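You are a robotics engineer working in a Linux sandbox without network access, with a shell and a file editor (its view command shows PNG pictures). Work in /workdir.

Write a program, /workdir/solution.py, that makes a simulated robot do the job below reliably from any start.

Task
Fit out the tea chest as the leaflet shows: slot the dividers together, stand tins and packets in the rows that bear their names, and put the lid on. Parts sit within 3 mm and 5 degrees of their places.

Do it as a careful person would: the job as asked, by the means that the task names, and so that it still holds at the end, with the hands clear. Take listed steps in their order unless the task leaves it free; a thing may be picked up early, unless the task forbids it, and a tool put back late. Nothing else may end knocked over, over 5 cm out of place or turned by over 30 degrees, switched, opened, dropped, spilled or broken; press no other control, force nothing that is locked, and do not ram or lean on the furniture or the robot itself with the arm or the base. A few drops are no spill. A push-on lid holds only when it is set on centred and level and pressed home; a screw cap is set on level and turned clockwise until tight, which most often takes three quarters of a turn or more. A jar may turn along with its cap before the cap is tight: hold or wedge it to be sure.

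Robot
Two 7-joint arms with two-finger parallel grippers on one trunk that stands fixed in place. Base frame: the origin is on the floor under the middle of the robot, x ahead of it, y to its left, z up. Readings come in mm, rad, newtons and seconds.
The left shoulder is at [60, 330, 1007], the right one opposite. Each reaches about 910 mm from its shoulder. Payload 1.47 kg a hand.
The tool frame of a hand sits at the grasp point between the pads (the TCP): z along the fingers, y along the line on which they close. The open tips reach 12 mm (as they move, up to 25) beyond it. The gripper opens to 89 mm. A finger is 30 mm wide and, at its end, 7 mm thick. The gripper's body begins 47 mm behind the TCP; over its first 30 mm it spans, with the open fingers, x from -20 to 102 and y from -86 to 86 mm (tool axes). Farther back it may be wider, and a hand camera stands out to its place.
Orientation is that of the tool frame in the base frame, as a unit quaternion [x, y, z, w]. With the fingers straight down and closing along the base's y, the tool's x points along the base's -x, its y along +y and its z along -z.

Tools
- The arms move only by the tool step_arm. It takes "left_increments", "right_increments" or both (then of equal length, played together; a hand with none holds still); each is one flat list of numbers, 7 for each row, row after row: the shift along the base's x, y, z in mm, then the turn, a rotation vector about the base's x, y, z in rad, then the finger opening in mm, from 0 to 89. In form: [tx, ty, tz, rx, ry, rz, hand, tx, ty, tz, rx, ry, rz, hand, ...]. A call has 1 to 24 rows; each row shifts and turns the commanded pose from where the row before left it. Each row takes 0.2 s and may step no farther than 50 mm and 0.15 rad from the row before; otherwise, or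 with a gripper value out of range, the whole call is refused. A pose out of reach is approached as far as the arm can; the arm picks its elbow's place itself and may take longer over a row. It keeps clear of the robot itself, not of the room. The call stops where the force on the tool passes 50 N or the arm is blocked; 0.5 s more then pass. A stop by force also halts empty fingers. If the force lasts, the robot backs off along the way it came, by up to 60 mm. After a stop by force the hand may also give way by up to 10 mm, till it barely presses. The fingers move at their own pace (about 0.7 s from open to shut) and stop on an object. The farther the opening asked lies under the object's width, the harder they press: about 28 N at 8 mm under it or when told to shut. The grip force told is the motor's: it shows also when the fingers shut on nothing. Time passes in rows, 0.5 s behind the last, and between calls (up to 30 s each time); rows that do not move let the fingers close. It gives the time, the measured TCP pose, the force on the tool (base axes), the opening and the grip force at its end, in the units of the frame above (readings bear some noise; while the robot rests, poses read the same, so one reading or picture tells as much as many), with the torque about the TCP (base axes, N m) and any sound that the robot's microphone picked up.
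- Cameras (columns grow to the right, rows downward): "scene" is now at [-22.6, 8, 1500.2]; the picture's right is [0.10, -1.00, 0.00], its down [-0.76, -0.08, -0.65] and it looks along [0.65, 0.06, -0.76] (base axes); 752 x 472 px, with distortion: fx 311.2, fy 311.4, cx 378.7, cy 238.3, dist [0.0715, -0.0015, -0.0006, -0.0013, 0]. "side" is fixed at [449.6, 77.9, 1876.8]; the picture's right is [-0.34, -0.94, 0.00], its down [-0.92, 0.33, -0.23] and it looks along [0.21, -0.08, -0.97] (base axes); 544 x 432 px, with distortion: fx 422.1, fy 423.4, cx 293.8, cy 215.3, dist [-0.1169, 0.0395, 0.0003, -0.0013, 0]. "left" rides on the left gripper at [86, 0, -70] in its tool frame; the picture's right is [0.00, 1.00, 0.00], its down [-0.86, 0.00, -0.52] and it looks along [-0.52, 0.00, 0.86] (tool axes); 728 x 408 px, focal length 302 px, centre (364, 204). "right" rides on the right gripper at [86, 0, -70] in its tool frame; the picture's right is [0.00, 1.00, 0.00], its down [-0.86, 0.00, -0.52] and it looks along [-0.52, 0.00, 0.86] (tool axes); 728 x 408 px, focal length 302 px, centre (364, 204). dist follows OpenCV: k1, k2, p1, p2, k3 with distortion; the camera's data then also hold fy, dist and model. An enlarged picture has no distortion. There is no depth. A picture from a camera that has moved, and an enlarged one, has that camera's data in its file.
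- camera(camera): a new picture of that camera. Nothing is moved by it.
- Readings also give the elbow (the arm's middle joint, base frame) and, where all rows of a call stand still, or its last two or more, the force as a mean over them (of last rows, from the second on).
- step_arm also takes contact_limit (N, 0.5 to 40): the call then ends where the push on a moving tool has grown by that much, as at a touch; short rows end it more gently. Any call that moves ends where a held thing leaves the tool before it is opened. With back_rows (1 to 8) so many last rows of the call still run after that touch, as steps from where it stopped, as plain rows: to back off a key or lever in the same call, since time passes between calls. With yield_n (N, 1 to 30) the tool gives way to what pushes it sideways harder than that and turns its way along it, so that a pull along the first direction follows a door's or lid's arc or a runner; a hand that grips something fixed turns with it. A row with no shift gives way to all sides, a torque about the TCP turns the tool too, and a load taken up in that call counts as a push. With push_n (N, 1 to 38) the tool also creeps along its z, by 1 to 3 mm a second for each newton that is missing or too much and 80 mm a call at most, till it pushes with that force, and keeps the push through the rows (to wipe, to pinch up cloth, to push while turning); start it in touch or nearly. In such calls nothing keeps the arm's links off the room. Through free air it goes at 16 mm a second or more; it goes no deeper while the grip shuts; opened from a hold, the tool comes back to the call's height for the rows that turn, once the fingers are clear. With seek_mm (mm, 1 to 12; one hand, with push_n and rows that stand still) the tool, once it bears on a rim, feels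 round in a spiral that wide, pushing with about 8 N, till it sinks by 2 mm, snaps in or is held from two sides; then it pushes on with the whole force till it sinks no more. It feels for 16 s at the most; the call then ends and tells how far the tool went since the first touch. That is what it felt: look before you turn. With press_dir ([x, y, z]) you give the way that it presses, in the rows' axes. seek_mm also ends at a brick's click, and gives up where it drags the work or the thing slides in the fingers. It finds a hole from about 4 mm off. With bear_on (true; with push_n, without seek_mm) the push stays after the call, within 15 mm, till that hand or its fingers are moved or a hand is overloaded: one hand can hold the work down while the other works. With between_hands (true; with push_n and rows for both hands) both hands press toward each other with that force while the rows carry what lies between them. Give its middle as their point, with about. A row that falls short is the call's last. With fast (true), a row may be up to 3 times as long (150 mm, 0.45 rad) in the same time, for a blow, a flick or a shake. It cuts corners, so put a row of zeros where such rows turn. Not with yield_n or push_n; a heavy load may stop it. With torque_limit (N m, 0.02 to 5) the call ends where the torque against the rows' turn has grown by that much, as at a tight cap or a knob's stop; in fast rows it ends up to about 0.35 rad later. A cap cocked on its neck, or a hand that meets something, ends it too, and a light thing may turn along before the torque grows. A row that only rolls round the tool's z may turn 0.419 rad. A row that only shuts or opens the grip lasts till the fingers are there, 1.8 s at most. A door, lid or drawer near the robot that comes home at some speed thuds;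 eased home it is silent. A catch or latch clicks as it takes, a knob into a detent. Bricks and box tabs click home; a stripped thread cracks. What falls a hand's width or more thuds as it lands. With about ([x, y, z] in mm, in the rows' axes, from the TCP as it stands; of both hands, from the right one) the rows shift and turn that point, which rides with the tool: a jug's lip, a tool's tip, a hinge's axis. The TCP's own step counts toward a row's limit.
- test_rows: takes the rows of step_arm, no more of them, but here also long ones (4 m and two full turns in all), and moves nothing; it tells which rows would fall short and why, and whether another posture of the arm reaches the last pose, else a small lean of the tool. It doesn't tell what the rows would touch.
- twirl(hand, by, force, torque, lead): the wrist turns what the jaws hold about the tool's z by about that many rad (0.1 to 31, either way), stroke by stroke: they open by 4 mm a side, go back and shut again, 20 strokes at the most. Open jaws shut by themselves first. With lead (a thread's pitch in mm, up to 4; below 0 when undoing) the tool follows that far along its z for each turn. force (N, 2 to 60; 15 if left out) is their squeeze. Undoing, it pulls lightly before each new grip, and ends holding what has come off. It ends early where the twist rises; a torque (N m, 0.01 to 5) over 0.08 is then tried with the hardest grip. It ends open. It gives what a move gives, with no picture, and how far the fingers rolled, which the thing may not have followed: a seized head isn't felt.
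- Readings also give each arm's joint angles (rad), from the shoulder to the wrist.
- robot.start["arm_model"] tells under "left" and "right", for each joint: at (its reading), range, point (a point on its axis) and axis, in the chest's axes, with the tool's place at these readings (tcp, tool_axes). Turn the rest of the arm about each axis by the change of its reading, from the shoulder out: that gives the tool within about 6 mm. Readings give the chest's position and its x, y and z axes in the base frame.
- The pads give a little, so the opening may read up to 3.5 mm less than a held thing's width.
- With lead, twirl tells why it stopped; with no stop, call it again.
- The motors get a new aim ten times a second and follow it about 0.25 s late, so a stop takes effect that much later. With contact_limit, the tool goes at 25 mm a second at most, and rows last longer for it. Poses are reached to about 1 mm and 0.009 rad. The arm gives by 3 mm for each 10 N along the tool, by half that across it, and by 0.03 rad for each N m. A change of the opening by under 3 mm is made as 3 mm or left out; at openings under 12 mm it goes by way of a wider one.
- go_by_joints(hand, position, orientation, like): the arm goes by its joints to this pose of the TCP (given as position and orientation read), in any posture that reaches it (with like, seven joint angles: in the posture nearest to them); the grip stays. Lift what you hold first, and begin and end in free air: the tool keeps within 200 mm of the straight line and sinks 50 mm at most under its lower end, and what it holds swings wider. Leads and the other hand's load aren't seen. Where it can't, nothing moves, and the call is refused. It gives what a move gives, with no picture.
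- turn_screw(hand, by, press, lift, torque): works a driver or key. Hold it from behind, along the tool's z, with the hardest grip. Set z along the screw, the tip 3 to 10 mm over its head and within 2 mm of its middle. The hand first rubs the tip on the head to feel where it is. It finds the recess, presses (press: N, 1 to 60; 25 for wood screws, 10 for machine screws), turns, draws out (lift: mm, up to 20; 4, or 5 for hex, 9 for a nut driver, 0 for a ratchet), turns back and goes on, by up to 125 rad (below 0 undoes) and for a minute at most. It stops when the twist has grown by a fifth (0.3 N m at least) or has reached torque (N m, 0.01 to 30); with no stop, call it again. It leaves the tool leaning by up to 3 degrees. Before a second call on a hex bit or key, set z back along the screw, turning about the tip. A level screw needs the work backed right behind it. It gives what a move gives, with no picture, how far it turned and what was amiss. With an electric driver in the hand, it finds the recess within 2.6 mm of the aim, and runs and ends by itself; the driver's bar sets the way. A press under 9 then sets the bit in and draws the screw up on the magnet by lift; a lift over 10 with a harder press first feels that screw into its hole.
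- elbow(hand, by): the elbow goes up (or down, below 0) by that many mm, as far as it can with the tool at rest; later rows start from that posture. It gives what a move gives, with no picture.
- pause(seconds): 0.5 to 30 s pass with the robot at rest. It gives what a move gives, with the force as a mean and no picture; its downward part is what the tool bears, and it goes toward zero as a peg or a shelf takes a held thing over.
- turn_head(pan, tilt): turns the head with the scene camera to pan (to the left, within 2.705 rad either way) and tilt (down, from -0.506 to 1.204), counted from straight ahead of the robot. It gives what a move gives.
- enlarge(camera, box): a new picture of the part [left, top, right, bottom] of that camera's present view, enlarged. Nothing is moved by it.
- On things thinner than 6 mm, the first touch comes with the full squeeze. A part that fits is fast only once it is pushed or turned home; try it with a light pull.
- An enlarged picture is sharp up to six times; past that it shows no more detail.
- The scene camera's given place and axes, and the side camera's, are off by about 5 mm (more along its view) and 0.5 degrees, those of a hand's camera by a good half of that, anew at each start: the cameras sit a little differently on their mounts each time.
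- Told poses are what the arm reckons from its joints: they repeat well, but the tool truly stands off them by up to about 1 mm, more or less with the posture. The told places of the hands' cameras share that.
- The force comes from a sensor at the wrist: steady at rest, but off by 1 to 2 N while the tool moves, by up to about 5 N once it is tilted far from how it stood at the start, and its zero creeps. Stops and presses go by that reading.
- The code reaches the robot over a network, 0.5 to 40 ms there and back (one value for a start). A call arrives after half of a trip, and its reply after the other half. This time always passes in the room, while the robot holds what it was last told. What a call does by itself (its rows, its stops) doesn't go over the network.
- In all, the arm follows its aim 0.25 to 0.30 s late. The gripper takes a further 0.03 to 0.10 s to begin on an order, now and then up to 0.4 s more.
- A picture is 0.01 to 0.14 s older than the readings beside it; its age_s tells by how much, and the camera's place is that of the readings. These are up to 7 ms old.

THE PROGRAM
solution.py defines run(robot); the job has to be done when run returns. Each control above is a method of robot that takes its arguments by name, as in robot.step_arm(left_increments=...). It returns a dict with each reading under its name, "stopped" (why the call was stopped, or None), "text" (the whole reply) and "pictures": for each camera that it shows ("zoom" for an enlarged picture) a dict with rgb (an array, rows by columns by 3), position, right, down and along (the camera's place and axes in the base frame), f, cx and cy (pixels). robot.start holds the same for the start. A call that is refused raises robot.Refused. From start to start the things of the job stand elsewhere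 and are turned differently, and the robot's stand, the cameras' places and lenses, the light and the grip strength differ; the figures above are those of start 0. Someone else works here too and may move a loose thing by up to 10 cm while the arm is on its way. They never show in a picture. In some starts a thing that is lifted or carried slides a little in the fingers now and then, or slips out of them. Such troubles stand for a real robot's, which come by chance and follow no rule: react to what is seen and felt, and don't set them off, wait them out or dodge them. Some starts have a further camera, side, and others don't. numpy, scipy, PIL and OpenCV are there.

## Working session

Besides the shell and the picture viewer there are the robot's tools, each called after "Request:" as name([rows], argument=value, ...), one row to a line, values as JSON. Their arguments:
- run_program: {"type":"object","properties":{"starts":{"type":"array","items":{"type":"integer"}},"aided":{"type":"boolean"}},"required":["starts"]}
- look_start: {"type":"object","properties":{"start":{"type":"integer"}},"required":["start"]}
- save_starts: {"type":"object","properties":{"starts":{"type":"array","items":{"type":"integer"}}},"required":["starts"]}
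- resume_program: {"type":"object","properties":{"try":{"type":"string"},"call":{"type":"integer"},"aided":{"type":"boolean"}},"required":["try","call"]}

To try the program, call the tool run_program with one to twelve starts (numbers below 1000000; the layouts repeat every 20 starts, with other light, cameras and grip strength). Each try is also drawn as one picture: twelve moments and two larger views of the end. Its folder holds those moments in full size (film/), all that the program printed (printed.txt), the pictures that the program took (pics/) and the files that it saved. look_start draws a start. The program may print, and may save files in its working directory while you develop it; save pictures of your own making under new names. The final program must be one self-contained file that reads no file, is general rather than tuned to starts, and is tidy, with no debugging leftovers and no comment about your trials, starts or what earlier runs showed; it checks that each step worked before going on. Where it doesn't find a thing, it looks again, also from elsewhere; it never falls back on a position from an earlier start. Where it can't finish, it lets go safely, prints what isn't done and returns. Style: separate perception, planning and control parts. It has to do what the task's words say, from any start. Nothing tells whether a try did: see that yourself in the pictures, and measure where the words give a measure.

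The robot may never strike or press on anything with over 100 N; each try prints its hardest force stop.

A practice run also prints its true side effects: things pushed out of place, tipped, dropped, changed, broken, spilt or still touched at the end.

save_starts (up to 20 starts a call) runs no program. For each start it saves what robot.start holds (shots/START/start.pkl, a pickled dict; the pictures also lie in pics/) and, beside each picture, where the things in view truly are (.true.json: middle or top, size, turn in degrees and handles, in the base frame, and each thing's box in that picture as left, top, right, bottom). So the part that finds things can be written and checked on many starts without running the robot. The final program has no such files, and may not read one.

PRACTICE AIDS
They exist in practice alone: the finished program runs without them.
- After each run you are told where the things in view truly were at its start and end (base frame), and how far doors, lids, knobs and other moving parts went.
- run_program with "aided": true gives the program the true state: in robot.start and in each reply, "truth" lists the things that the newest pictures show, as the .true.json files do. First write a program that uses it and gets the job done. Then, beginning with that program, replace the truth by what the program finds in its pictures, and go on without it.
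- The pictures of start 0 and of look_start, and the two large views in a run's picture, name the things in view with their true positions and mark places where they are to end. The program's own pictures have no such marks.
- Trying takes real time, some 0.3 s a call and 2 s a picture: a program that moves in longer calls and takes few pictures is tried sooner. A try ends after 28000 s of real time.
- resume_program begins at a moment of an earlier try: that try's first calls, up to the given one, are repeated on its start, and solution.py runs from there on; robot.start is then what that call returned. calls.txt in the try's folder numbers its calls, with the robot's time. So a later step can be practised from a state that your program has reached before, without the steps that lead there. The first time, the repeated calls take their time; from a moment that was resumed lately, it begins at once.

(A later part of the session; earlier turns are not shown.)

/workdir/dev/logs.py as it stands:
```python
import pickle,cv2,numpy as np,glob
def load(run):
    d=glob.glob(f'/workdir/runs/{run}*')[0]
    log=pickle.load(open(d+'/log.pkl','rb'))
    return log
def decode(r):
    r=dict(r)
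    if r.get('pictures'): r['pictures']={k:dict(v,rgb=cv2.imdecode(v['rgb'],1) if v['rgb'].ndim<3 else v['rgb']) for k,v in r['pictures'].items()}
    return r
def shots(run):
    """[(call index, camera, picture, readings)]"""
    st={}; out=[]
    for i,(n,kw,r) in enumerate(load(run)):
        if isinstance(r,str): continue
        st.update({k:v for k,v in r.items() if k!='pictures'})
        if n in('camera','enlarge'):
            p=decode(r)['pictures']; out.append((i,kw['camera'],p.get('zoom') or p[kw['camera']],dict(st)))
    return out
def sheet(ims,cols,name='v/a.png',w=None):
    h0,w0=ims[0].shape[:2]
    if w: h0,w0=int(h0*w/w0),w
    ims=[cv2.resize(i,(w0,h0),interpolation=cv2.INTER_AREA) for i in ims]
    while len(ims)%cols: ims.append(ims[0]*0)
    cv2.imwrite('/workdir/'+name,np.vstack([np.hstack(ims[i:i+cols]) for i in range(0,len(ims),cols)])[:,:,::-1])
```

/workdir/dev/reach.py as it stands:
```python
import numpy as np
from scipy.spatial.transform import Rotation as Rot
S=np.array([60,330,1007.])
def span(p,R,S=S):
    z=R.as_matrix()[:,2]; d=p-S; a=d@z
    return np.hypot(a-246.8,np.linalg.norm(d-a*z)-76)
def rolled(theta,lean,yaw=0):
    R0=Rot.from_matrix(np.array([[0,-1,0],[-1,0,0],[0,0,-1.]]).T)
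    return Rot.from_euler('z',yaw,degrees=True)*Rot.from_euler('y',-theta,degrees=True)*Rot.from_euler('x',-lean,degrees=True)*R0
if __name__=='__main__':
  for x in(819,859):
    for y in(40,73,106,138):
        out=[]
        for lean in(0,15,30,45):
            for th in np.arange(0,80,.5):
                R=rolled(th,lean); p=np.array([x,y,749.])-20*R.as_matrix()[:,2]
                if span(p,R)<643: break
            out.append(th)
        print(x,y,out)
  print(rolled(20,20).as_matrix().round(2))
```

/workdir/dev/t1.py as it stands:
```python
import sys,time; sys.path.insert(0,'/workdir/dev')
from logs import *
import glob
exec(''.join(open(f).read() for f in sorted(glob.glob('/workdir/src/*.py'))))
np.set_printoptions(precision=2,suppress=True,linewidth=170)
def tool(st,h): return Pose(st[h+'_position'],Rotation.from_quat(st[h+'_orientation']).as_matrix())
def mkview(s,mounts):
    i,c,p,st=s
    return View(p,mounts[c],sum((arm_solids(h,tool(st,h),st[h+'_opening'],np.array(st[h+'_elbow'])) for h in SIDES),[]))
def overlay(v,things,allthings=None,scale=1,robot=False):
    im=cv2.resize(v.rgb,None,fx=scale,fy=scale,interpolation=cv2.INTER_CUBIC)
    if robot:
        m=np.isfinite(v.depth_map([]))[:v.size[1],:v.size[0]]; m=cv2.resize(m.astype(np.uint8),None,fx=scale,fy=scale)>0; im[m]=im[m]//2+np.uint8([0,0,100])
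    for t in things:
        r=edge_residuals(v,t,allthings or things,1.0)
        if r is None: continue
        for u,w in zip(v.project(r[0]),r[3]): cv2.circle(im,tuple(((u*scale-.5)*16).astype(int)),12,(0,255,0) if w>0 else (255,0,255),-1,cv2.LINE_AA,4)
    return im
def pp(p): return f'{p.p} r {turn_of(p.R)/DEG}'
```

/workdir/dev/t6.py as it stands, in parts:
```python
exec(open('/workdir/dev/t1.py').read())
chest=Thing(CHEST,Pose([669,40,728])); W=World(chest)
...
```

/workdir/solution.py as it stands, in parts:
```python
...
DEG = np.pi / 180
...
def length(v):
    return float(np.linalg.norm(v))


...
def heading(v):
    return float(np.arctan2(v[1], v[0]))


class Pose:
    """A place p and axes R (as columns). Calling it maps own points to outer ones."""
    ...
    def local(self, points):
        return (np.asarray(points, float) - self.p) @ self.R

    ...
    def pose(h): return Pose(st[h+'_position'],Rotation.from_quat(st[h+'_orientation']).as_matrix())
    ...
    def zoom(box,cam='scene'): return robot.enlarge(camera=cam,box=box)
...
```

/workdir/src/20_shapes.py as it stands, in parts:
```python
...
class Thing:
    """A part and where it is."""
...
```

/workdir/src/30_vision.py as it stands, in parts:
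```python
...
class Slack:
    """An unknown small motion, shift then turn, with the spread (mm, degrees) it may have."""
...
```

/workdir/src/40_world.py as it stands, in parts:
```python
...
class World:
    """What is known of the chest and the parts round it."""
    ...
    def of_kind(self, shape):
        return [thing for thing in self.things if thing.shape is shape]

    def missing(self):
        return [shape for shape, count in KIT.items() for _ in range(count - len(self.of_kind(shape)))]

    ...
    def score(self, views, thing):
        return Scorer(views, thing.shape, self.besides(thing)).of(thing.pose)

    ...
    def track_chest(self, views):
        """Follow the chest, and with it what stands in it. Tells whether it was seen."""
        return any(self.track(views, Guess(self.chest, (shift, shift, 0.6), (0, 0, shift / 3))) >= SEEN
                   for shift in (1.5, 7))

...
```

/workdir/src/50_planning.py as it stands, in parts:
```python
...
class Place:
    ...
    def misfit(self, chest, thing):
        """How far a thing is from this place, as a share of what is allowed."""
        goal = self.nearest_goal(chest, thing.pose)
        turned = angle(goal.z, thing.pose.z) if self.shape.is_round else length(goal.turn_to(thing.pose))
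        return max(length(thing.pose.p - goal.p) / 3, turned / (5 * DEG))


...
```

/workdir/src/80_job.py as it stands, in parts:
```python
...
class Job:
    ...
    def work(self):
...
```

```bash
cd /workdir && df -h . | tail -1; ls runs/006_start21/pics | head -8; du -sh runs/006_start21/*; python3 - <<'E'
p='/workdir/src/65_lookout.py'; s=open(p).read()
s=s.replace('''            views += [self.rig.zoom(camera, points) for camera in ["scene"] + [helper.side] * bool(helper)] \\
                if helper else [self.rig.zoom("scene", points)]
''','''            views += [self.rig.zoom(camera, points) for camera in (["scene", helper.side] if helper else ["scene"])]
''')
open(p,'w').write(s)
E
cat > dev/shim.py <<'E'

# ---- development shim: records every call and reply ----
import pickle as _pk, time as _tm, traceback as _tb
np.set_printoptions(precision=1, suppress=True, linewidth=220)
_out = None; _rec = None
def _P(*a):
    if _out: print(f'[{len(_rec.log) - 1}]', *a, file=_out, flush=True)
class _Rec:
    def __init__(s, robot):
        s._r = robot; s.start = robot.start; s.Refused = robot.Refused; s.log = [('start', {}, {k: v for k, v in robot.start.items() if k != 'pictures'})]; s.truth = robot.start.get('truth'); s.t = 0
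    def __getattr__(s, name):
        f = getattr(s._r, name)
        def call(**kw):
            try: r = f(**kw)
            except s.Refused as e:
                s.log.append((name, kw, 'REFUSED ' + str(e))); _P('REFUSED', name, e); raise
            s.truth = r.get('truth', s.truth); s.t = r.get('time_s', s.t)
            q = dict(r)
            if q.get('pictures'):
                q['pictures'] = {k: dict(v, rgb=None) for k, v in q['pictures'].items()}
            s.log.append((name, kw, q)); return r
        return call
def _truth(thing):
    c = [t for t in _rec.truth or [] if t['name'] == thing.shape.name]
    if not c: return ''
    t = min(c, key=lambda t: length(t['centre'] - thing.pose.p))
    return f"| true-est {t['centre'] - thing.pose.p} yaw {t['yaw']} tilt {t['tilt']}" if length(t['centre'] - thing.pose.p) < 60 else '| no truth near'
def _pp(p):
    return f'{p.p} yaw {heading(p.x) / DEG:.1f} up {np.arcsin(p.z[:2]) / DEG}' + ('' if p.z[2] > .7 else f' Z {p.z[2]:.2f}')
def _wrap(cls, name, before=None, after=None):
    if not hasattr(cls, name): return
    raw = cls.__dict__[name]; static = isinstance(raw, staticmethod); f = raw.__func__ if static else raw
    def g(*a, **k):
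        if before: before(*a, **k)
        try: r = f(*a, **k)
        except Trouble as e:
            if not getattr(e, 'told', 0): e.told = 1; _P('TROUBLE', e)
            raise
        if after: after(r, *a, **k)
        return r
    setattr(cls, name, staticmethod(g) if static else g)
_wrap(World, 'track', after=lambda r, w, views, guess, *a, **k: _P(f'  track {guess.thing.shape.name[:6]} n{len(views)} {r:.2f} {_pp(guess.thing.pose)} d {guess.value[:3]} {guess.value[3:] / DEG}', _truth(guess.thing)))
_wrap(World, 'calibrate', after=lambda r, w, views: _P('calibrate', len(r), _pp(w.chest.pose), [(v.mount.value[:3], v.mount.value[3:] * 1e3) for v in views[::2]]))
_wrap(Arm, 'send', after=lambda r, arm, steps, *a, **k: _P(f'    {arm.side[0]} t{_rec.t:.0f} n{len(steps)} {np.sum(steps, 0)[:3]} -> {arm.pose.p} F {arm.force} op {arm.opening}', 'TOUCH' * bool(r), (f'load {_pp(arm.load.pose)} {_truth(arm.load)}') if arm.load else ''))
_wrap(Job, 'fill', before=lambda j, place, *a: _P('FILL', place.shape.name, place.local.p, f'cpu {_tm.process_time():.0f}'), after=lambda r, j, place, *a: _P('FILLED misfit', [round(place.misfit(j.world.chest, t), 2) for t in j.world.of_kind(place.shape)]))
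for _n in ('enter', 'push_home', 'approach', 'take', 'put_down'):
    _wrap(Hands, _n, after=lambda r, *a, _n=_n, **k: _P(_n, r))
_wrap(Lookout, 'survey', before=lambda *a, **k: _P('SURVEY'), after=lambda r, l, *a, **k: _P('SURVEYED missing', [s.name for s in l.world.missing()], f'cpu {_tm.process_time():.0f}'))
_run = run
def run(robot):
    global _out, _rec
    _rec = _Rec(robot); _out = open('notes.txt', 'w')
    try: _run(_rec)
    except BaseException: print(_tb.format_exc()[-1500:])
    finally:
        _pk.dump(_rec.log, open('log.pkl', 'wb')); print('calls', len(_rec.log), 'pics', sum(l[0] in ('camera', 'enlarge') for l in _rec.log), 'cpu', round(_tm.process_time()), 'sim', _rec.t)
E
cat > mk <<'E'
#!/bin/bash
cd /workdir; if [ "$1" = final ]; then cat src/*.py > solution.py; else cat src/*.py dev/shim.py > solution.py; fi; python3 -c "import solution" && wc -l solution.py
E
chmod +x mk; ./mk
```

```text
/dev/vda        252G  1.7G   80G   3% /
000_left.json
000_left.png
000_right.json
000_right.png
000_scene.json
000_scene.png
000_side.json
000_side.png
4.0K	runs/006_start21/calls.txt
2.4M	runs/006_start21/film
1.3M	runs/006_start21/film.png
22M	runs/006_start21/log.pkl
16K	runs/006_start21/notes.txt
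19M	runs/006_start21/pics
4.0K	runs/006_start21/printed.txt
12K	runs/006_start21/solution.py
1691 solution.py
```

Request:
run_program(starts=[100], aided=true)

```text
start 100: the program ran to its end; ended at 528 s after 426 calls; force stops 0; side effects: none; picture: runs/007_start100/film.png
truly, at the start (base frame, mm): milk tin middle [769.0, -160.0, 752.0], turned -90.0 degrees; milk tin middle [684.0, -312.0, 752.0], turned -90.0 degrees; milk tin middle [599.0, -160.0, 752.0], turned -90.0 degrees; cocoa tin middle [769.0, -236.0, 754.0], turned -90.0 degrees; cocoa tin middle [684.0, -388.0, 754.0], turned -90.0 degrees; cocoa tin middle [599.0, -236.0, 754.0], turned -90.0 degrees; tea packet middle [769.0, -312.0, 753.0], turned -90.0 degrees; tea packet middle [684.0, -160.0, 753.0], turned -90.0 degrees; tea packet middle [599.0, -312.0, 753.0], turned -90.0 degrees; sugar packet middle [769.0, -388.0, 753.0], turned -90.0 degrees; sugar packet middle [684.0, -236.0, 753.0], turned -90.0 degrees; sugar packet middle [599.0, -388.0, 753.0], turned -90.0 degrees; long divider middle [819.0, 40.0, 742.0], turned -90.0 degrees; long divider middle [859.0, 40.0, 742.0], turned -90.0 degrees; short divider middle [558.0, 345.0, 742.0], turned -90.0 degrees; short divider middle [594.0, 345.0, 742.0], turned -90.0 degrees
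truly, at the end (base frame, mm): milk tin middle [766.0, -158.0, 752.0], turned -90.0 degrees; milk tin middle [683.0, -311.0, 752.0], turned -90.0 degrees; milk tin middle [596.0, -160.0, 752.0], turned -90.0 degrees; cocoa tin middle [767.0, -234.0, 754.0], turned -90.0 degrees; cocoa tin middle [683.0, -387.0, 754.0], turned -90.0 degrees; cocoa tin middle [597.0, -236.0, 754.0], turned -90.0 degrees; tea packet middle [768.0, -310.0, 753.0], turned -90.0 degrees; tea packet middle [681.0, -159.0, 753.0], turned -90.0 degrees; tea packet middle [598.0, -312.0, 753.0], turned -90.0 degrees; sugar packet middle [768.0, -386.0, 753.0], turned -90.0 degrees; sugar packet middle [682.0, -235.0, 753.0], turned -90.0 degrees; sugar packet middle [598.0, -388.0, 753.0], turned -90.0 degrees; long divider middle [622.0, 49.0, 750.0], turned -92.0 degrees; long divider middle [688.0, 47.0, 750.0], turned -92.0 degrees; short divider middle [552.0, 345.0, 742.0], turned -90.0 degrees; short divider middle [653.0, -18.0, 750.0], turned 178.0 degrees
Looking again: the left arm fell short.
Looking again: the left arm fell short.
Looking again: the left arm fell short.
Looking again: the left arm fell short.
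Looking again: the left arm fell short.
Looking again: the left arm fell short.
Not done: short divider, short divider, short divider, milk tin, milk tin, milk tin, cocoa tin, cocoa tin, cocoa tin, tea packet, tea packet, tea packet, sugar packet, sugar packet, sugar packet, lid.
calls 427 pics 76 cpu 59 sim 527.7
```

```bash
cd /workdir && grep -n "FILL\|TROUBLE\|enter\|push_home\|SURVEY\|calibrate" runs/007_start100/notes.txt | cut -c1-260| head -60; awk '/FILL long/{c++} c==1' runs/007_start100/notes.txt | cut -c1-230 | sed 's/load //; s/true-est//'
```

```text
7:[16] calibrate 5 [669.3  40.1 724.9] yaw 0.0 up [0. 0.] [(array([-0.8, -3.8,  2.7]), array([-0.6,  3.4,  0.4])), (array([0.7, 1.2, 0.8]), array([-1.2, -0.8, -2.6])), (array([ 1.7, -0.3, -2.4]), array([-4.3,  1.5,  2.1]))]
8:[16] SURVEY
67:[19] SURVEYED missing [] cpu 16
68:[19] FILL long divider [-33.   0.  22.] cpu 16
98:[47] enter True
109:[57] push_home True
114:[62] FILLED misfit [0.24, 75.52]
115:[62] FILL long divider [33.  0. 22.] cpu 18
143:[88] enter True
155:[99] push_home True
160:[104] FILLED misfit [21.86, 0.22]
161:[104] FILL short divider [  0. -66.  22.] cpu 20
193:[134] enter True
209:[149] push_home False
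211:[150] TROUBLE the left arm fell short
218:[155] SURVEY
238:[158] SURVEYED missing [] cpu 27
239:[158] FILL short divider [  0. -66.  22.] cpu 27
266:[182] enter True
282:[197] push_home False
284:[198] TROUBLE the left arm fell short
291:[203] SURVEY
311:[206] SURVEYED missing [] cpu 33
312:[206] FILL short divider [  0. -66.  22.] cpu 33
332:[223] enter False
339:[230] enter False
347:[238] enter False
364:[255] enter True
380:[270] push_home False
382:[271] TROUBLE the left arm fell short
389:[276] SURVEY
409:[279] SURVEYED missing [] cpu 41
410:[279] FILL short divider [  0. -66.  22.] cpu 41
437:[303] enter True
454:[319] push_home False
456:[320] TROUBLE the left arm fell short
463:[325] SURVEY
483:[328] SURVEYED missing [] cpu 47
484:[328] FILL short divider [  0. -66.  22.] cpu 47
511:[352] enter True
527:[367] push_home False
529:[368] TROUBLE the left arm fell short
536:[373] SURVEY
556:[376] SURVEYED missing [] cpu 53
557:[376] FILL short divider [  0. -66.  22.] cpu 53
586:[402] enter True
602:[417] push_home False
604:[418] TROUBLE the left arm fell short
611:[423] SURVEY
631:[426] SURVEYED missing [] cpu 59
[19] FILL long divider [-33.   0.  22.] cpu 16
[20]     l t53 n21 [ 371.7 -366.1 -205.4] -> [801.6  51.5 793.9] F [0.  0.4 0.3] op 17.6  
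[21]   track long d n1 0.73 [820.2  40.4 739. ] yaw 90.1 up [-0. -0.] d [1.1 0.3 0.2] [ 0.  -0.   0.1] |  [-1.2 -0.4  3. ] yaw -90.0 tilt 0
[21] approach True
[22]     l t54 n1 [ 0.9  0.9 -1. ] -> [802.7  52.4 792.6] F [0.1 0.4 0.3] op 17.6  
[23]     l t56 n6 [  7.   -5.6 -26.7] -> [809.3  46.9 765.7] F [0.3 0.4 0.7] op 17.6  
[24]     l t57 n1 [0. 0. 0.] -> [809.9  47.  767.2] F [ 2.2 -0.7  0.7] op 7.2  
[25]     l t60 n10 [-3.8 -0.  20. ] -> [803.9  46.3 783.4] F [-1.9 -1.5 -3.3] op 6.4  [813.1  39.8 755.8] yaw 89.3 up [-19.8  -0.2] |  [-2.1  0.2  2.2] yaw -89.0 tilt 19
[25] take None
[26]     r t64 n18 [207.5 170.6 -85.4] -> [ 639.8 -250.6  914.7] F [-0.7  0.2 -0.2] op 88.8  
[27]     l t67 n10 [-167.7   -0.4   36. ] -> [637.9  47.2 821.9] F [ 0.3 -0.1 -0.8] op 6.0  [637.6  40.5 792.8] yaw 90.7 up [-0.5  0.1] |  [-0.6  0.5  2.2] yaw -89.0 tilt 7
[30]   track chest n3 0.71 [665.6  39.  724.3] yaw 0.4 up [0. 0.] d [-3.7 -1.  -0.5] [-0.   0.   0.4] 
[30]   track long d n3 0.73 [637.1  39.  791.9] yaw 90.9 up [-0.4 -6.7] d [2.6 0.6 1.5] [ 0.1 -6.8 -0.1] |  [-0.1  2.   3.1] yaw -89.0 tilt 7
[31]     l t69 n2 [ -4.2   2.9 -10.6] -> [632.6  49.1 811.6] F [ 0.2 -0.1 -0.9] op 6.0  [631.5  38.7 782.3] yaw 90.7 up [ 0.1 -2.4] |  [0.5 2.3 2.7] yaw -89.0 tilt 3
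[32]     l t70 n1 [ 1.1  1.  -0.3] -> [634.3  50.2 810.9] F [ 0.1  0.  -1. ] op 6.0  [633.2  39.5 781.7] yaw 90.2 up [-0.1 -1.8] |  [0.8 2.5 3.3] yaw -90.0 tilt 2
[33]     l t70 n1 [-0.6 -0.1  0.4] -> [633.5  50.6 810.8] F [ 0.  -0.2 -1. ] op 6.0  [632.3  40.2 781.5] yaw 90.2 up [-0.  -2.4] |  [0.7 1.8 3.5] yaw -90.0 tilt 3
[34]     l t71 n1 [ 0.2 -0.5  0.5] -> [633.7  50.1 811.4] F [ 0.1  0.  -0.9] op 6.0  [632.6  39.4 782.2] yaw 90.9 up [ 0.1 -1.9] |  [0.4 2.6 2.8] yaw -89.0 tilt 2
[35]     l t72 n2 [ 0.   0.  -3.3] -> [633.8  49.9 808.3] F [ 0.1 -0.1 -0.1] op 6.0  [632.8  39.2 779.1] yaw 90.9 up [-0.1 -1.9] |  [0.2 2.8 2.9] yaw -89.0 tilt 2
[36]     l t73 n2 [ 0.   0.  -3.3] -> [634.1  49.9 805.5] F [ 0.   0.1 -0.1] op 6.0  [633.1  39.2 776.3] yaw 90.9 up [-0.1 -1.9] |  [-0.1  2.8  2.7] yaw -89.0 tilt 2
[37]     l t74 n2 [ 0.   0.  -3.3] -> [633.6  49.2 801.3] F [-0.2 -0.2  0.1] op 6.0  [632.5  38.6 772. ] yaw 90.6 up [-0.  -2.1] |  [0.5 2.4 3. ] yaw -89.0 tilt 2
[38]     l t75 n1 [-0.1 -0.8  0. ] -> [633.6  49.  801.4] F [-0.1 -0.1  0.1] op 6.0  [632.5  38.4 772.1] yaw 90.6 up [-0.  -2.1] |  [0.5 2.6 2.9] yaw -89.0 tilt 2
[39]     l t76 n1 [-0.  -0.7  0. ] -> [633.7  47.8 801.1] F [ 0.1 -0.3  0.1] op 6.0  [632.6  37.2 771.8] yaw 90.6 up [-0.  -2.1] |  [0.4 2.8 3.2] yaw -89.0 tilt 2
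[40]     l t76 n1 [ 0.  -0.8  0. ] -> [633.7  48.  801.1] F [-0.1  0.   0.2] op 6.0  [632.6  37.4 771.8] yaw 90.6 up [-0.  -2.1] |  [0.4 2.6 3.2] yaw -89.0 tilt 2
[41]     l t77 n1 [-0.  -0.7  0. ] -> [633.8  47.6 801.1] F [-0.4  1.1  0.2] op 6.0  [632.7  37.  771.8] yaw 90.6 up [-0.  -2.1] |  [0.3 2.  3.2] yaw -89.0 tilt 2
[42]     l t78 n1 [-0.1 -0.3  0. ] -> [633.9  47.5 801.2] F [-0.2  2.3  0.4] op 6.0  [632.8  37.  771.9] yaw 90.5 up [-0.1 -2.3] |  [0.2 2.  3.1] yaw -89.0 tilt 2
[43]     l t79 n1 [-0.1  0.5 -1.3] -> [634.   47.9 800.4] F [-0.3  2.9  0.8] op 6.0  [632.8  37.2 771.2] yaw 90.4 up [ 0.1 -1.8] |  [0.2 1.8 2.8] yaw -90.0 tilt 2
[44]     l t79 n1 [-0.1  0.7 -1.3] -> [633.3  48.3 798.9] F [-0.4  2.5 -0.3] op 6.0  [632.1  37.3 769.8] yaw 90.7 up [ 0.2 -1.2] |  [-0.1  2.7  3.2] yaw -89.0 tilt 2
[45]     l t80 n1 [-0.1  0.5 -1.3] -> [633.5  48.5 798. ] F [0.6 1.2 0.3] op 6.0  [632.3  37.3 769. ] yaw 90.7 up [ 0.1 -0.8] |  [0.7 2.7 3. ] yaw -89.0 tilt 1
[46]     l t81 n1 [ 0.2  0.1 -1.3] -> [633.6  49.  797. ] F [-0.1  1.9  0.4] op 6.0  [632.4  37.4 768.1] yaw 90.5 up [0.1 0. ] |  [0.6 2.6 2.9] yaw -89.0 tilt 1
[47]     l t82 n1 [-0.   1.5 -0. ] -> [633.5  49.3 797. ] F [ 0.3 -0.3 -0.1] op 6.0  [632.4  37.6 768.2] yaw 90.5 up [0.  0.1] |  [0.6 2.4 2.8] yaw -89.0 tilt 1
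[47] enter True
[48]     l t83 n2 [ 0.1 -0.1 -3. ] -> [633.6  49.7 793.1] F [ 0.3 -0.1  0. ] op 6.0  [632.5  38.1 764.2] yaw 90.5 up [ 0.  -0.1] |  [0.5 2.9 2.8] yaw -89.0 tilt 1
[49]     l t84 n2 [ 0.1 -0.  -3. ] -> [633.6  49.7 791. ] F [ 0.2 -0.1  0. ] op 6.0  [632.4  38.1 762.1] yaw 90.5 up [0.1 0. ] |  [0.6 1.9 2.9] yaw -89.0 tilt 1
[50]     l t85 n2 [ 0.1 -0.  -3. ] -> [633.6  49.6 787.7] F [0.4 0.  0.2] op 6.0  [632.4  38.  758.8] yaw 90.5 up [0.1 0. ] |  [0.6 2.  3.2] yaw -89.0 tilt 1
[51]     l t86 n2 [ 0.1  0.  -2.9] -> [634.   49.6 784.3] F [-0.4 -0.2  0.2] op 6.0  [632.7  38.  755.4] yaw 90.3 up [0.2 0. ] |  [0.3 2.  2.6] yaw -90.0 tilt 1
[52]     l t87 n2 [-0.1 -0.1 -2.9] -> [634.   49.3 781.5] F [-0.5  0.1  0.3] op 6.0  [632.8  37.7 752.6] yaw 90.5 up [0.1 0. ] |  [0.2 2.3 3.4] yaw -90.0 tilt 1
[53]     l t88 n2 [-0.2  0.  -2.9] -> [633.9  49.2 778.3] F [-0.4  0.1  0.1] op 6.0  [632.7  37.6 749.4] yaw 90.5 up [0.1 0. ] |  [0.3 2.4 2.6] yaw -90.0 tilt 1
[54]     l t89 n2 [-0.1  0.  -3. ] -> [633.8  49.  776. ] F [ 0.  -0.1  0.3] op 6.0  [632.6  37.4 747.1] yaw 90.5 up [0.1 0. ] |  [0.4 2.6 2.9] yaw -90.0 tilt 1
[55]     l t90 n2 [ 0.  -0.  -2.9] -> [634.   49.2 775.9] F [-2.7  0.8  5.5] op 6.0  [632.9  37.5 747.1] yaw 90.4 up [-0.   0.1] |  [0.1 2.5 2.9] yaw -90.0 tilt 1
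[56]     l t90 n1 [-0.9  0.3 -1.2] -> [633.9  49.2 775.9] F [-1.  -0.6  5.8] op 6.0  [632.8  37.5 747.1] yaw 90.4 up [-0.2  0.1] |  [0.2 2.5 2.9] yaw -90.0 tilt 1
[57]     l t91 n1 [-0.3 -0.2 -1.2] -> [634.   49.2 775.9] F [-1.6 -0.1  7.3] op 6.0  [632.9  37.5 747.1] yaw 90.4 up [-0.2  0.1] |  [0.1 2.5 2.9] yaw -90.0 tilt 1
[57] push_home True
[58]     l t92 n1 [0. 0. 0.] -> [634.   49.7 776. ] F [ 0.1 -0.1  0.3] op 20.0  
[59]     l t94 n2 [ 0.   6.5 26.2] -> [631.7  56.  796.8] F [ 0.3 -0.2  0.3] op 20.0  
[62]   track chest n3 0.71 [665.9  39.8 725.2] yaw 0.4 up [0. 0.] d [0.4 1.  0.9] [-0. -0.  0.] 
[62]   track long d n3 0.77 [633.3  40.2 747.3] yaw 90.5 up [-1.2 -0. ] d [ 1.7 -0.  -0.6] [-1.  -0.1  0. ] |  [-0.3 -0.2  2.7] yaw -90.0 tilt 0
[62] FILLED misfit [0.24, 75.52]
```

View /workdir/runs/007_start100/film.png

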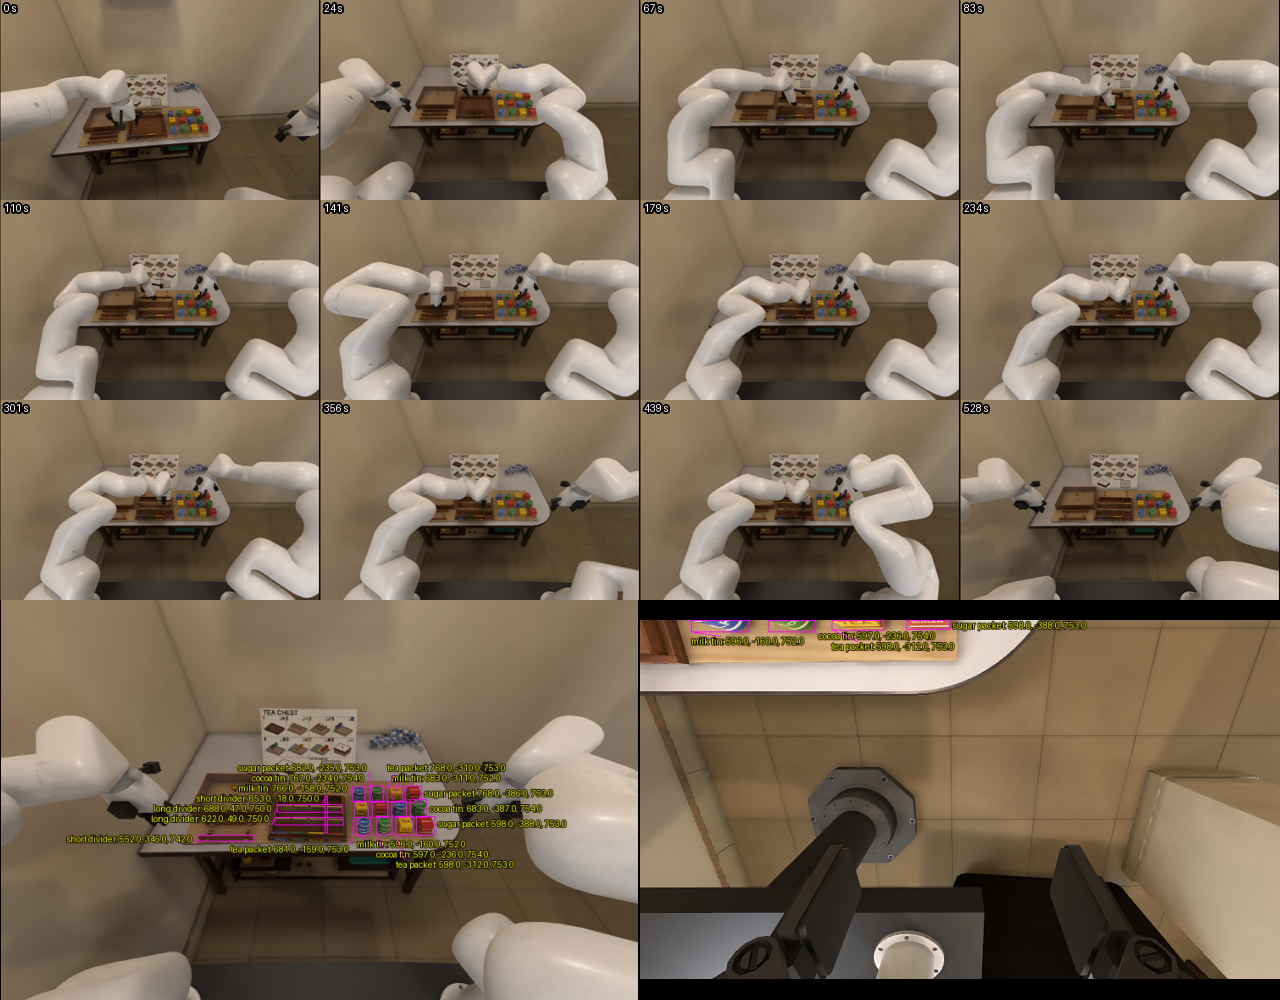

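```bash
cd /workdir && cat > nt <<'E'
#!/bin/bash
# nt run from to : notes between call numbers
awk -v a=$2 -v b=$3 '{n=$1; gsub(/[\[\]]/,"",n); if(n+0>=a && n+0<=b) print}' /workdir/runs/$1*/notes.txt | sed 's/load //; s/true-est//; s/  */ /g; s/\[ /[/g' | cut -c1-200
E
chmod +x nt; ./nt 007 63 71; ./nt 007 105 156; python3 dev/reach.py
```

```text
[63] l t98 n9 [200. -3.1 -2.6] -> [832.6 53.5 795.3] F [-0.2 -0.2 0.8] op 22.8 
[64] track long d n1 0.66 [857.9 42.5 739.1] yaw -89.5 up [-0. -0.] d [-1.4 2.4 0.2] [0. -0. 0.4] | [-1.9 -0.5 2.9] yaw -90.0 tilt 0
[64] approach True
[65] l t100 n1 [-2.5 1.7 -0.9] -> [830.6 54.6 793. ] F [0.1 0.1 1. ] op 22.8 
[66] l t102 n7 [12.3 -5.8 -27.2] -> [842.2 48.3 765.7] F [-0.3 -0.1 1.2] op 22.8 
[67] l t102 n1 [0.7 0.5 0.1] -> [843.3 49.4 765.7] F [-0.2 -0.1 1.2] op 22.8 
[68] l t103 n1 [0. 0. 0.] -> [842.3 49.3 766.7] F [-1.9 -0.1 1.9] op 10.0 
[69] l t106 n10 [-5.8 -0.1 20. ] -> [837.5 50.7 774. ] F [9.7 -2.8 -11.6] op 7.2 [853.4 44.1 748.4] yaw -89.4 up [-31.7 -0.7] | [-1.4 -2.1 -4.4] yaw -90.0 tilt 21
[69] take None
[70] l t108 n9 [-138.7 -3.3 49.2] -> [698.2 47.1 834.9] F [0.4 -0.1 -1.1] op 6.0 [698.7 40. 804.9] yaw -89.8 up [-0.8 0.3] | [-0.7 -0. -5.9] yaw -90.0 tilt 7
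[106] l t143 n29 [-103.4 277.7 -7.4] -> [595.8 334.6 789. ] F [-0.5 -0.7 -0.2] op 22.8 
[107] track short n1 0.73 [588.5 349.2 738.8] yaw -89.5 up [-0. -0.] d [-5.6 4. -0. ] [0. 0. 0.4] | [-0.5 -4.2 3.2] yaw -90.0 tilt 0
[107] approach False
[108] l t145 n3 [-7.2 3.4 0. ] -> [587.5 336.8 788.7] F [-0.3 -0.5 0.3] op 22.8 
[109] track short n1 0.71 [588.9 349.6 738.8] yaw -89.6 up [-0. -0.] d [0.4 0.4 0. ] [0. 0. -0.1] | [-0.9 -4.6 3.2] yaw -90.0 tilt 0
[109] approach True
[110] l t146 n1 [1.5 1.6 0.2] -> [589.6 338.6 789.2] F [-0.5 -0.7 0.6] op 22.8 
[111] l t147 n5 [-0.6 4.6 -24.4] -> [589. 343.6 764.7] F [-0.5 -0.3 0.6] op 22.8 
[112] l t148 n1 [0. 0. 0.] -> [588.7 343.7 764.5] F [-0.9 -0.2 -0.2] op 6.0 
[113] l t151 n10 [0. 0. 20.] -> [589. 342.9 784.5] F [-0.1 -0.3 -0.3] op 6.0 [589.2 348.8 758.8] yaw -89.7 up [0. 0.] | [-1.2 -3.8 3.2] yaw -90.0 tilt 0
[113] take None
[114] l t157 n21 [70.8 -367.8 34.1] -> [659.6 -23.1 818.5] F [0.1 0.3 -0.1] op 6.0 [665.4 -23.3 792.8] yaw -179.1 up [0.2 0.2] | [-4.4 0.3 3.2] yaw -179.0 tilt 0
[117] track chest n3 0.66 [665.2 40.5 724.9] yaw 0.5 up [-0. 0.] d [0.1 -0.4 -0.1] [-0. -0. -0.] 
[117] track short n3 0.69 [661.5 -23.1 795.3] yaw -179.3 up [0.4 -1.3] d [-3.1 -0.1 -3.4] [1.3 -0.2 0.6] | [-0.5 0.1 0.7] yaw -179.0 tilt 0
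[118] l t158 n2 [4.5 -1.9 -12.6] -> [664.4 -25.9 806.1] F [0.5 0.5 -0.1] op 6.0 [665.3 -26.4 782.9] yaw -179.6 up [2.8 -0.1] | [-1.3 0.4 1.1] yaw -180.0 tilt 3
[119] l t160 n1 [-0.3 0.9 -0.2] -> [663.3 -25.2 806.6] F [0.4 0.3 -0.2] op 6.0 [664.2 -25.7 783.4] yaw -179.6 up [2.8 -0.1] | [-1.2 -0.3 0.6] yaw -180.0 tilt 3
[120] l t161 n1 [0.8 0.2 -0.7] -> [664.4 -25.2 805.2] F [0.3 0.1 -0.2] op 6.0 [665.3 -25.7 782. ] yaw -179.6 up [2.8 -0.1] | [-0.3 -0.3 1. ] yaw -180.0 tilt 3
[121] l t162 n1 [-0.3 0.2 0.7] -> [664.5 -24.5 806.2] F [0.3 -0.1 -0.2] op 6.0 [665.3 -25. 783. ] yaw -179.0 up [3.2 0. ] | [-1.3 -0. 1. ] yaw -179.0 tilt 3
[122] l t162 n2 [0. 0. -3.3] -> [664.3 -24.5 802.5] F [0. 0.4 -0.1] op 6.0 [665.1 -25. 779.3] yaw -179.0 up [3.2 0. ] | [-1.1 -0. 0.7] yaw -179.0 tilt 3
[123] l t164 n2 [0. 0. -3.3] -> [664.1 -24.4 798.5] F [0. 0.4 0. ] op 6.0 [664.9 -24.9 775.3] yaw -179.0 up [3.2 0. ] | [-0.9 -0.1 0.7] yaw -179.0 tilt 3
[124] l t164 n2 [0. 0. -3.3] -> [664.3 -24.5 795.6] F [0. 0. -0.1] op 6.0 [665.1 -25. 772.4] yaw -179.0 up [3.2 0. ] | [-1.1 -0. 0.6] yaw -179.0 tilt 3
[125] l t165 n1 [0.7 0. 0. ] -> [664.7 -24.7 795.8] F [0.3 0.1 0.5] op 6.0 [665.5 -25.2 772.6] yaw -179.0 up [3.2 0. ] | [-0.5 0.2 0.4] yaw -179.0 tilt 3
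[126] l t166 n1 [0.8 0. 0. ] -> [665.2 -24.6 795.4] F [0.2 0.2 -0.1] op 6.0 [666. -25.1 772.2] yaw -179.0 up [3.2 0. ] | [-1. 0.1 0.8] yaw -179.0 tilt 3
[127] l t167 n1 [0.8 0.1 0. ] -> [666.4 -24.6 795.7] F [-0.2 0. -0.2] op 6.0 [667.2 -25.1 772.5] yaw -179.0 up [3.2 0. ] | [-1.2 0.1 0.5] yaw -179.0 tilt 3
[128] l t168 n1 [0.6 0. 0. ] -> [666.3 -24.7 795.5] F [-0.1 0.3 0. ] op 6.0 [667.1 -25.2 772.3] yaw -179.0 up [3.2 0. ] | [-1.1 0.2 0.7] yaw -179.0 tilt 3
[129] l t168 n1 [0.7 0.1 0. ] -> [666.7 -24.9 795.6] F [-1.5 0.1 0.5] op 6.0 [667.5 -25.4 772.4] yaw -179.0 up [3.2 0. ] | [-0.5 0.4 0.6] yaw -179.0 tilt 3
[130] l t169 n1 [-0.3 0. -1.2] -> [666.7 -25.1 794.3] F [-3. 0.7 1. ] op 6.0 [667.7 -25.6 771.1] yaw -179.0 up [2.7 0. ] | [-0.7 -0.4 0.9] yaw -179.0 tilt 3
[131] l t170 n1 [-0.8 0.2 -1.2] -> [666.2 -23.7 793.5] F [-1.1 0.1 -0.3] op 6.0 [667.5 -24.2 770.3] yaw -179.3 up [2. -0.] | [-0.5 0.2 0.7] yaw -179.0 tilt 2
[132] l t171 n1 [-0.1 0. -1.2] -> [665.9 -23.8 792.3] F [-1.1 -0.3 -0.1] op 6.0 [667.5 -24.3 769.1] yaw -179.2 up [1.2 0.1] | [-0.5 0.3 0.9] yaw -179.0 tilt 2
[133] l t171 n1 [-0.1 -0.1 -1.2] -> [665.7 -24.2 790.6] F [-2.3 0.2 1. ] op 6.0 [667.6 -24.7 767.4] yaw -179.1 up [0.5 0.1] | [-0.6 -0.3 0.6] yaw -179.0 tilt 1
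[134] l t172 n1 [-1.6 -0. -0. ] -> [664.8 -24.2 791. ] F [0. 0. 0.] op 6.0 [666.7 -24.7 767.8] yaw -179.1 up [0.3 0.1] | [-0.7 0.7 0.2] yaw -179.0 tilt 1
[134] enter True
[135] l t173 n2 [0. 0. -3.] -> [664.6 -23.8 787.6] F [0.1 0.3 0.2] op 6.0 [666.5 -24.3 764.4] yaw -179.1 up [0.3 0.1] | [-0.5 0.3 0.6] yaw -179.0 tilt 1
[136] l t174 n2 [0. 0.1 -2.9] -> [664.5 -24.2 785.1] F [0.2 0.3 0. ] op 6.0 [666.4 -24.7 761.9] yaw -179.1 up [0.3 0.1] | [-0.4 -0.3 1.1] yaw -179.0 tilt 1
[137] l t175 n2 [0.1 0.1 -3. ] -> [664.6 -24.1 781.6] F [0. -0.2 -0.1] op 6.0 [666.5 -24.6 758.4] yaw -179.1 up [0.5 0.1] | [-0.5 -0.4 0.6] yaw -179.0 tilt 1
[138] l t176 n2 [0. -0.1 -3. ] -> [664.6 -24.2 779.5] F [-0.1 0.2 0.1] op 6.0 [666.5 -24.7 756.3] yaw -179.1 up [0.3 0.1] | [-0.5 -0.3 0.7] yaw -179.0 tilt 1
[139] l t177 n2 [-0. 0.1 -3. ] -> [664.8 -24.2 775.7] F [-0.2 0.2 0.2] op 6.0 [666.7 -24.7 752.5] yaw -179.1 up [0.3 0.1] | [-0.7 -0.3 0.5] yaw -179.0 tilt 1
[140] l t178 n2 [-0.1 0.1 -2.9] -> [664.7 -24.4 773.3] F [0.2 0.3 0.2] op 6.0 [666.6 -24.9 750.1] yaw -179.1 up [0.3 0.1] | [-0.6 -0.1 0.9] yaw -179.0 tilt 1
[141] l t179 n2 [0.1 0.1 -2.9] -> [665.2 -24.4 772.4] F [-1.5 0.3 4.1] op 6.0 [667.2 -24.9 749.2] yaw -179.3 up [0.1 0.1] | [-1.2 -0.1 0.8] yaw -179.0 tilt 1
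[142] l t180 n1 [-0.5 0.1 -1.4] -> [665.2 -24.3 772.4] F [-0.3 0.3 4.6] op 6.0 [667.2 -24.9 749.2] yaw -179.2 up [0.1 0.2] | [-1.2 -0.1 0.8] yaw -179.0 tilt 1
[143] l t180 n1 [-0.1 0.1 -1.2] -> [665.3 -24.4 772.4] F [-1.3 0.8 6.3] op 6.0 [667.3 -25. 749.2] yaw -179.2 up [0.1 0.2] | [-1.3 -0. 0.8] yaw -179.0 tilt 1
[144] l t181 n1 [-0.5 0.3 -1.2] -> [665.3 -24.3 772.4] F [0.1 0.1 6.6] op 6.0 [667.3 -24.9 749.2] yaw -179.2 up [0.1 0.2] | [-1.3 -0.1 0.8] yaw -179.0 tilt 2
[145] l t182 n1 [0. 0. -1.2] -> [665.3 -24.3 772.4] F [-0.7 0.8 8.1] op 6.0 [667.3 -24.9 749.2] yaw -179.2 up [0.1 0.2] | [-1.3 -0.1 0.8] yaw -179.0 tilt 1
[146] l t183 n1 [-0.2 0.3 -1.2] -> [665.3 -24.4 772.4] F [-2. 1.6 10.7] op 6.0 [667.3 -25. 749.2] yaw -179.2 up [0.1 0.2] | [-0.3 -0. 0.8] yaw -179.0 tilt 1
[147] l t184 n1 [-0.7 0.6 -1.2] -> [665.3 -24.3 772.3] F [-0.3 0.5 10.9] op 6.0 [667.4 -25. 749.1] yaw -179.2 up [-0.1 0.5] | [-0.4 -0. 0.9] yaw -179.0 tilt 2
[148] l t184 n1 [-0.1 0.2 -1.2] -> [665.3 -24.3 772.3] F [-1. 1. 12.3] op 6.0 [667.5 -25. 749.1] yaw -179.2 up [-0.2 0.5] | [-0.5 -0. 0.9] yaw -179.0 tilt 2
[149] l t185 n1 [-0.3 0.3 -1.2] -> [665.2 -24.3 772.3] F [-1.3 0.4 13. ] op 6.0 [667.4 -25. 749.1] yaw -179.2 up [-0.2 0.6] | [-0.4 0. 0.9] yaw -179.0 tilt 2
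[149] push_home False
[150] l t187 n8 [0. 0. 43.7] -> [662.2 -21.9 804.2] F [0.1 -0.8 -0.3] op 6.0 [664.1 -22.5 781. ] yaw -179.3 up [0.3 0.2] | [-1.1 0.5 1. ] yaw -179.0 tilt 2
[150] TROUBLE the left arm fell short
[151] l t191 n17 [0. 0. -49.6] -> [662.9 -23.2 772.7] F [0. -2.1 0.3] op 6.0 TOUCH [665.1 -23.8 749.5] yaw -179.5 up [-0.2 0.3] | [-1.1 -0.2 0.5] yaw -180.0 tilt 2
[152] l t192 n1 [0. 0. 0.] -> [662.5 -21.4 772.9] F [-0.1 0.3 -0.2] op 16.0 
[153] l t193 n3 [-5.6 0.5 31.6] -> [656.8 -21.8 804.3] F [0. 0.5 0.5] op 16.0 
[153] put_down None
[154] l t197 n16 [-226.8 441.8 195.7] -> [429.4 421.4 999.5] F [0. -0.1 0.1] op 16.0 
[155] r t200 n15 [-209.8 -169.4 84.8] -> [430. -418.9 999.5] F [0. 0.5 -0.5] op 88.8 
[155] SURVEY
819 40 [np.float64(24.5), np.float64(19.0), np.float64(16.5), np.float64(18.5)]
819 73 [np.float64(20.5), np.float64(16.0), np.float64(14.5), np.float64(16.5)]
819 106 [np.float64(17.5), np.float64(14.0), np.float64(13.0), np.float64(15.0)]
819 138 [np.float64(15.0), np.float64(12.0), np.float64(11.5), np.float64(14.5)]
859 40 [np.float64(37.5), np.float64(31.5), np.float64(30.5), np.float64(37.0)]
859 73 [np.float64(32.5), np.float64(28.0), np.float64(27.5), np.float64(33.5)]
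859 106 [np.float64(28.5), np.float64(25.0), np.float64(25.5), np.float64(31.5)]
859 138 [np.float64(26.0), np.float64(23.0), np.float64(24.0), np.float64(30.5)]
[[-0.12 -0.94  0.32]
 [-0.94  0.   -0.34]
 [ 0.32 -0.34 -0.88]]
```

```bash
cd /workdir && ls runs/007_start100/pics | grep png | sed -n 1,40p | tr '\n' ' '; sed -n 110,122p runs/007_start100/calls.txt | cut -c1-150; python3 - <<'E'
import sys; sys.path.insert(0,'dev')
from logs import *
log=load('007'); print([(i,n,list(r.get('pictures') or [])) for i,(n,kw,r) in enumerate(log[:32]) if r.get('pictures')])
E
```

```text
000_left.png 000_right.png 000_scene.png 000_side.png 005_scene.png 006_zoom.png 007_zoom.png 009_left.png 012_left.png 016_right.png 018_right.png 021_zoom.png 022_zoom.png 023_zoom.png 026_left.png 035_left.png 036_zoom.png 037_zoom.png 071_left.png 072_zoom.png 073_zoom.png 076_left.png 084_left.png 085_zoom.png 086_zoom.png 119_left.png 120_zoom.png 121_zoom.png 125_left.png 127_left.png 134_left.png 135_zoom.png 136_zoom.png 179_zoom.png 180_zoom.png 181_zoom.png 184_left.png 192_left.png 193_zoom.png 194_zoom.png 110 145.6 s step_arm
111 147.2 s step_arm
112 148.4 s step_arm
113 150.9 s step_arm
114 156.6 s step_arm
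115 156.6 s camera
116 156.7 s enlarge
117 156.7 s enlarge
118 158.5 s step_arm
119 160.0 s step_arm
120 160.8 s step_arm
121 161.6 s step_arm
122 162.5 s step_arm
[(4, 'camera', ['scene']), (5, 'enlarge', ['zoom']), (6, 'enlarge', ['zoom']), (8, 'camera', ['left']), (10, 'camera', ['left']), (13, 'camera', ['right']), (15, 'camera', ['right']), (17, 'enlarge', ['zoom']), (18, 'enlarge', ['zoom']), (19, 'enlarge', ['zoom']), (21, 'camera', ['left']), (28, 'camera', ['left']), (29, 'enlarge', ['zoom']), (30, 'enlarge', ['zoom'])]
```

```bash
cd /workdir && cat > dev/logs.py <<'E'
import pickle,cv2,numpy as np,glob
def folder(run): return glob.glob(f'/workdir/runs/{run}*')[0]
def load(run): return pickle.load(open(folder(run)+'/log.pkl','rb'))
class Shots:
    """call index -> (call index, camera, picture, readings)"""
    def __init__(s,run):
        s.log=load(run); s.at={}; st={}
        files=sorted((f for f in glob.glob(folder(run)+'/pics/*.png') if '/000_' not in f),key=lambda f:int(f.split('/')[-1].split('_')[0]))
        for i,(n,kw,r) in enumerate(s.log):
            if isinstance(r,str): continue
            st.update({k:v for k,v in r.items() if k!='pictures'})
            if n in('camera','enlarge'):
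                p=r['pictures']; k=len(s.at); s.at[i]=(kw['camera'],p.get('zoom') or p[kw['camera']],dict(st),files[k] if k<len(files) else None)
    def __getitem__(s,i):
        c,p,st,f=s.at[i]; return i,c,dict(p,rgb=cv2.imread(f)[:,:,::-1].copy()),st
def sheet(ims,cols,name='v/a.png',w=None):
    h0,w0=ims[0].shape[:2]
    if w: h0,w0=int(h0*w/w0),w
    ims=[cv2.resize(i,(w0,h0),interpolation=cv2.INTER_AREA) for i in ims]
    while len(ims)%cols: ims.append(ims[0]*0)
    cv2.imwrite('/workdir/'+name,np.vstack([np.hstack(ims[i:i+cols]) for i in range(0,len(ims),cols)])[:,:,::-1])
E
cat > dev/replay.py <<'E'
import sys; sys.path.insert(0,'/workdir/dev')
from logs import *
class Stop(BaseException): pass
def replay(run,upto):
    """run the try's own program on its recorded replies; returns (namespace, job) when call upto+1 is asked"""
    S=Shots(run); ns={}; src=open(folder(run)+'/solution.py').read(); exec(src.split('# ---- development shim')[0],ns)
    class R:
        start=S.log[0][2]; i=0
        class Refused(Exception): pass
        def __getattr__(s,name):
            def call(**kw):
                s.i+=1
                if s.i>upto: raise Stop
                n,k,r=S.log[s.i]; assert n==name,(s.i,n,name)
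                if s.i in S.at: r=dict(r,pictures={list(r['pictures'])[0]:S[s.i][2]})
                return r
            return call
    job=ns['Job'](R())
    try: job.work()
    except Stop: pass
    return ns,job,S
E
cat > /tmp/a.py <<'E'
exec(open('/workdir/dev/t1.py').read())
from replay import replay
ns,job,S=replay('007',117)
state=dict(things=[(t.shape.name,t.pose.p,t.pose.R,t.held) for t in job.world.things],mounts={k:m.value for k,m in job.rig.mounts.items()})
pickle.dump(state,open('/tmp/st.pkl','wb'))
E
cat >> dev/t1.py <<'E'
SHAPES={s.name:s for s in (CHEST,HOLDER,*KIT)}
def restore(state):
    mounts={'scene':Slack(6,.6),'left':Slack(3,.35),'right':Slack(3,.35)}
    for k in mounts: mounts[k].value=state['mounts'][k]
    things=[]
    for n,p,R,h in state['things']:
        things.append(Thing(SHAPES[n],Pose(p,R))); things[-1].held=h
    W=World(things[0]); W.things=things; W.table=state.get('table',W.table); W.rows=GOODS
    return W,mounts
E
python3 /tmp/a.py; cat > /tmp/b.py <<'E'
exec(open('/workdir/dev/t1.py').read())
S=Shots('007'); W,mounts=restore(pickle.load(open('/tmp/st.pkl','rb')))
V=[mkview(S[i],mounts) for i in(115,116,117)]
for v in V[1:]: v.slack=Slack(.7,.05)
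W.track_chest(V); t=[t for t in W.things if t.held][0]
for v in V: print(v.slack.value[:3],v.slack.value[3:]*1e3,W.score([v],W.chest),W.score([v],t))
sheet([overlay(v,[W.chest,t],W.things,robot=False) for v in V],2)
E
python3 /tmp/b.py
```

```text
[ 0.  0. -0.] [0. 0. 0.] 0.6619980221702939 0.6046539653431285
[ 0.29 -0.1  -0.07] [-0.07  0.2  -0.39] 0.7739576859907671 0.5980269991118332
[0.18 0.83 2.23] [-0.32  0.09  0.24] 0.586383593350588 0.7018045774647887
```

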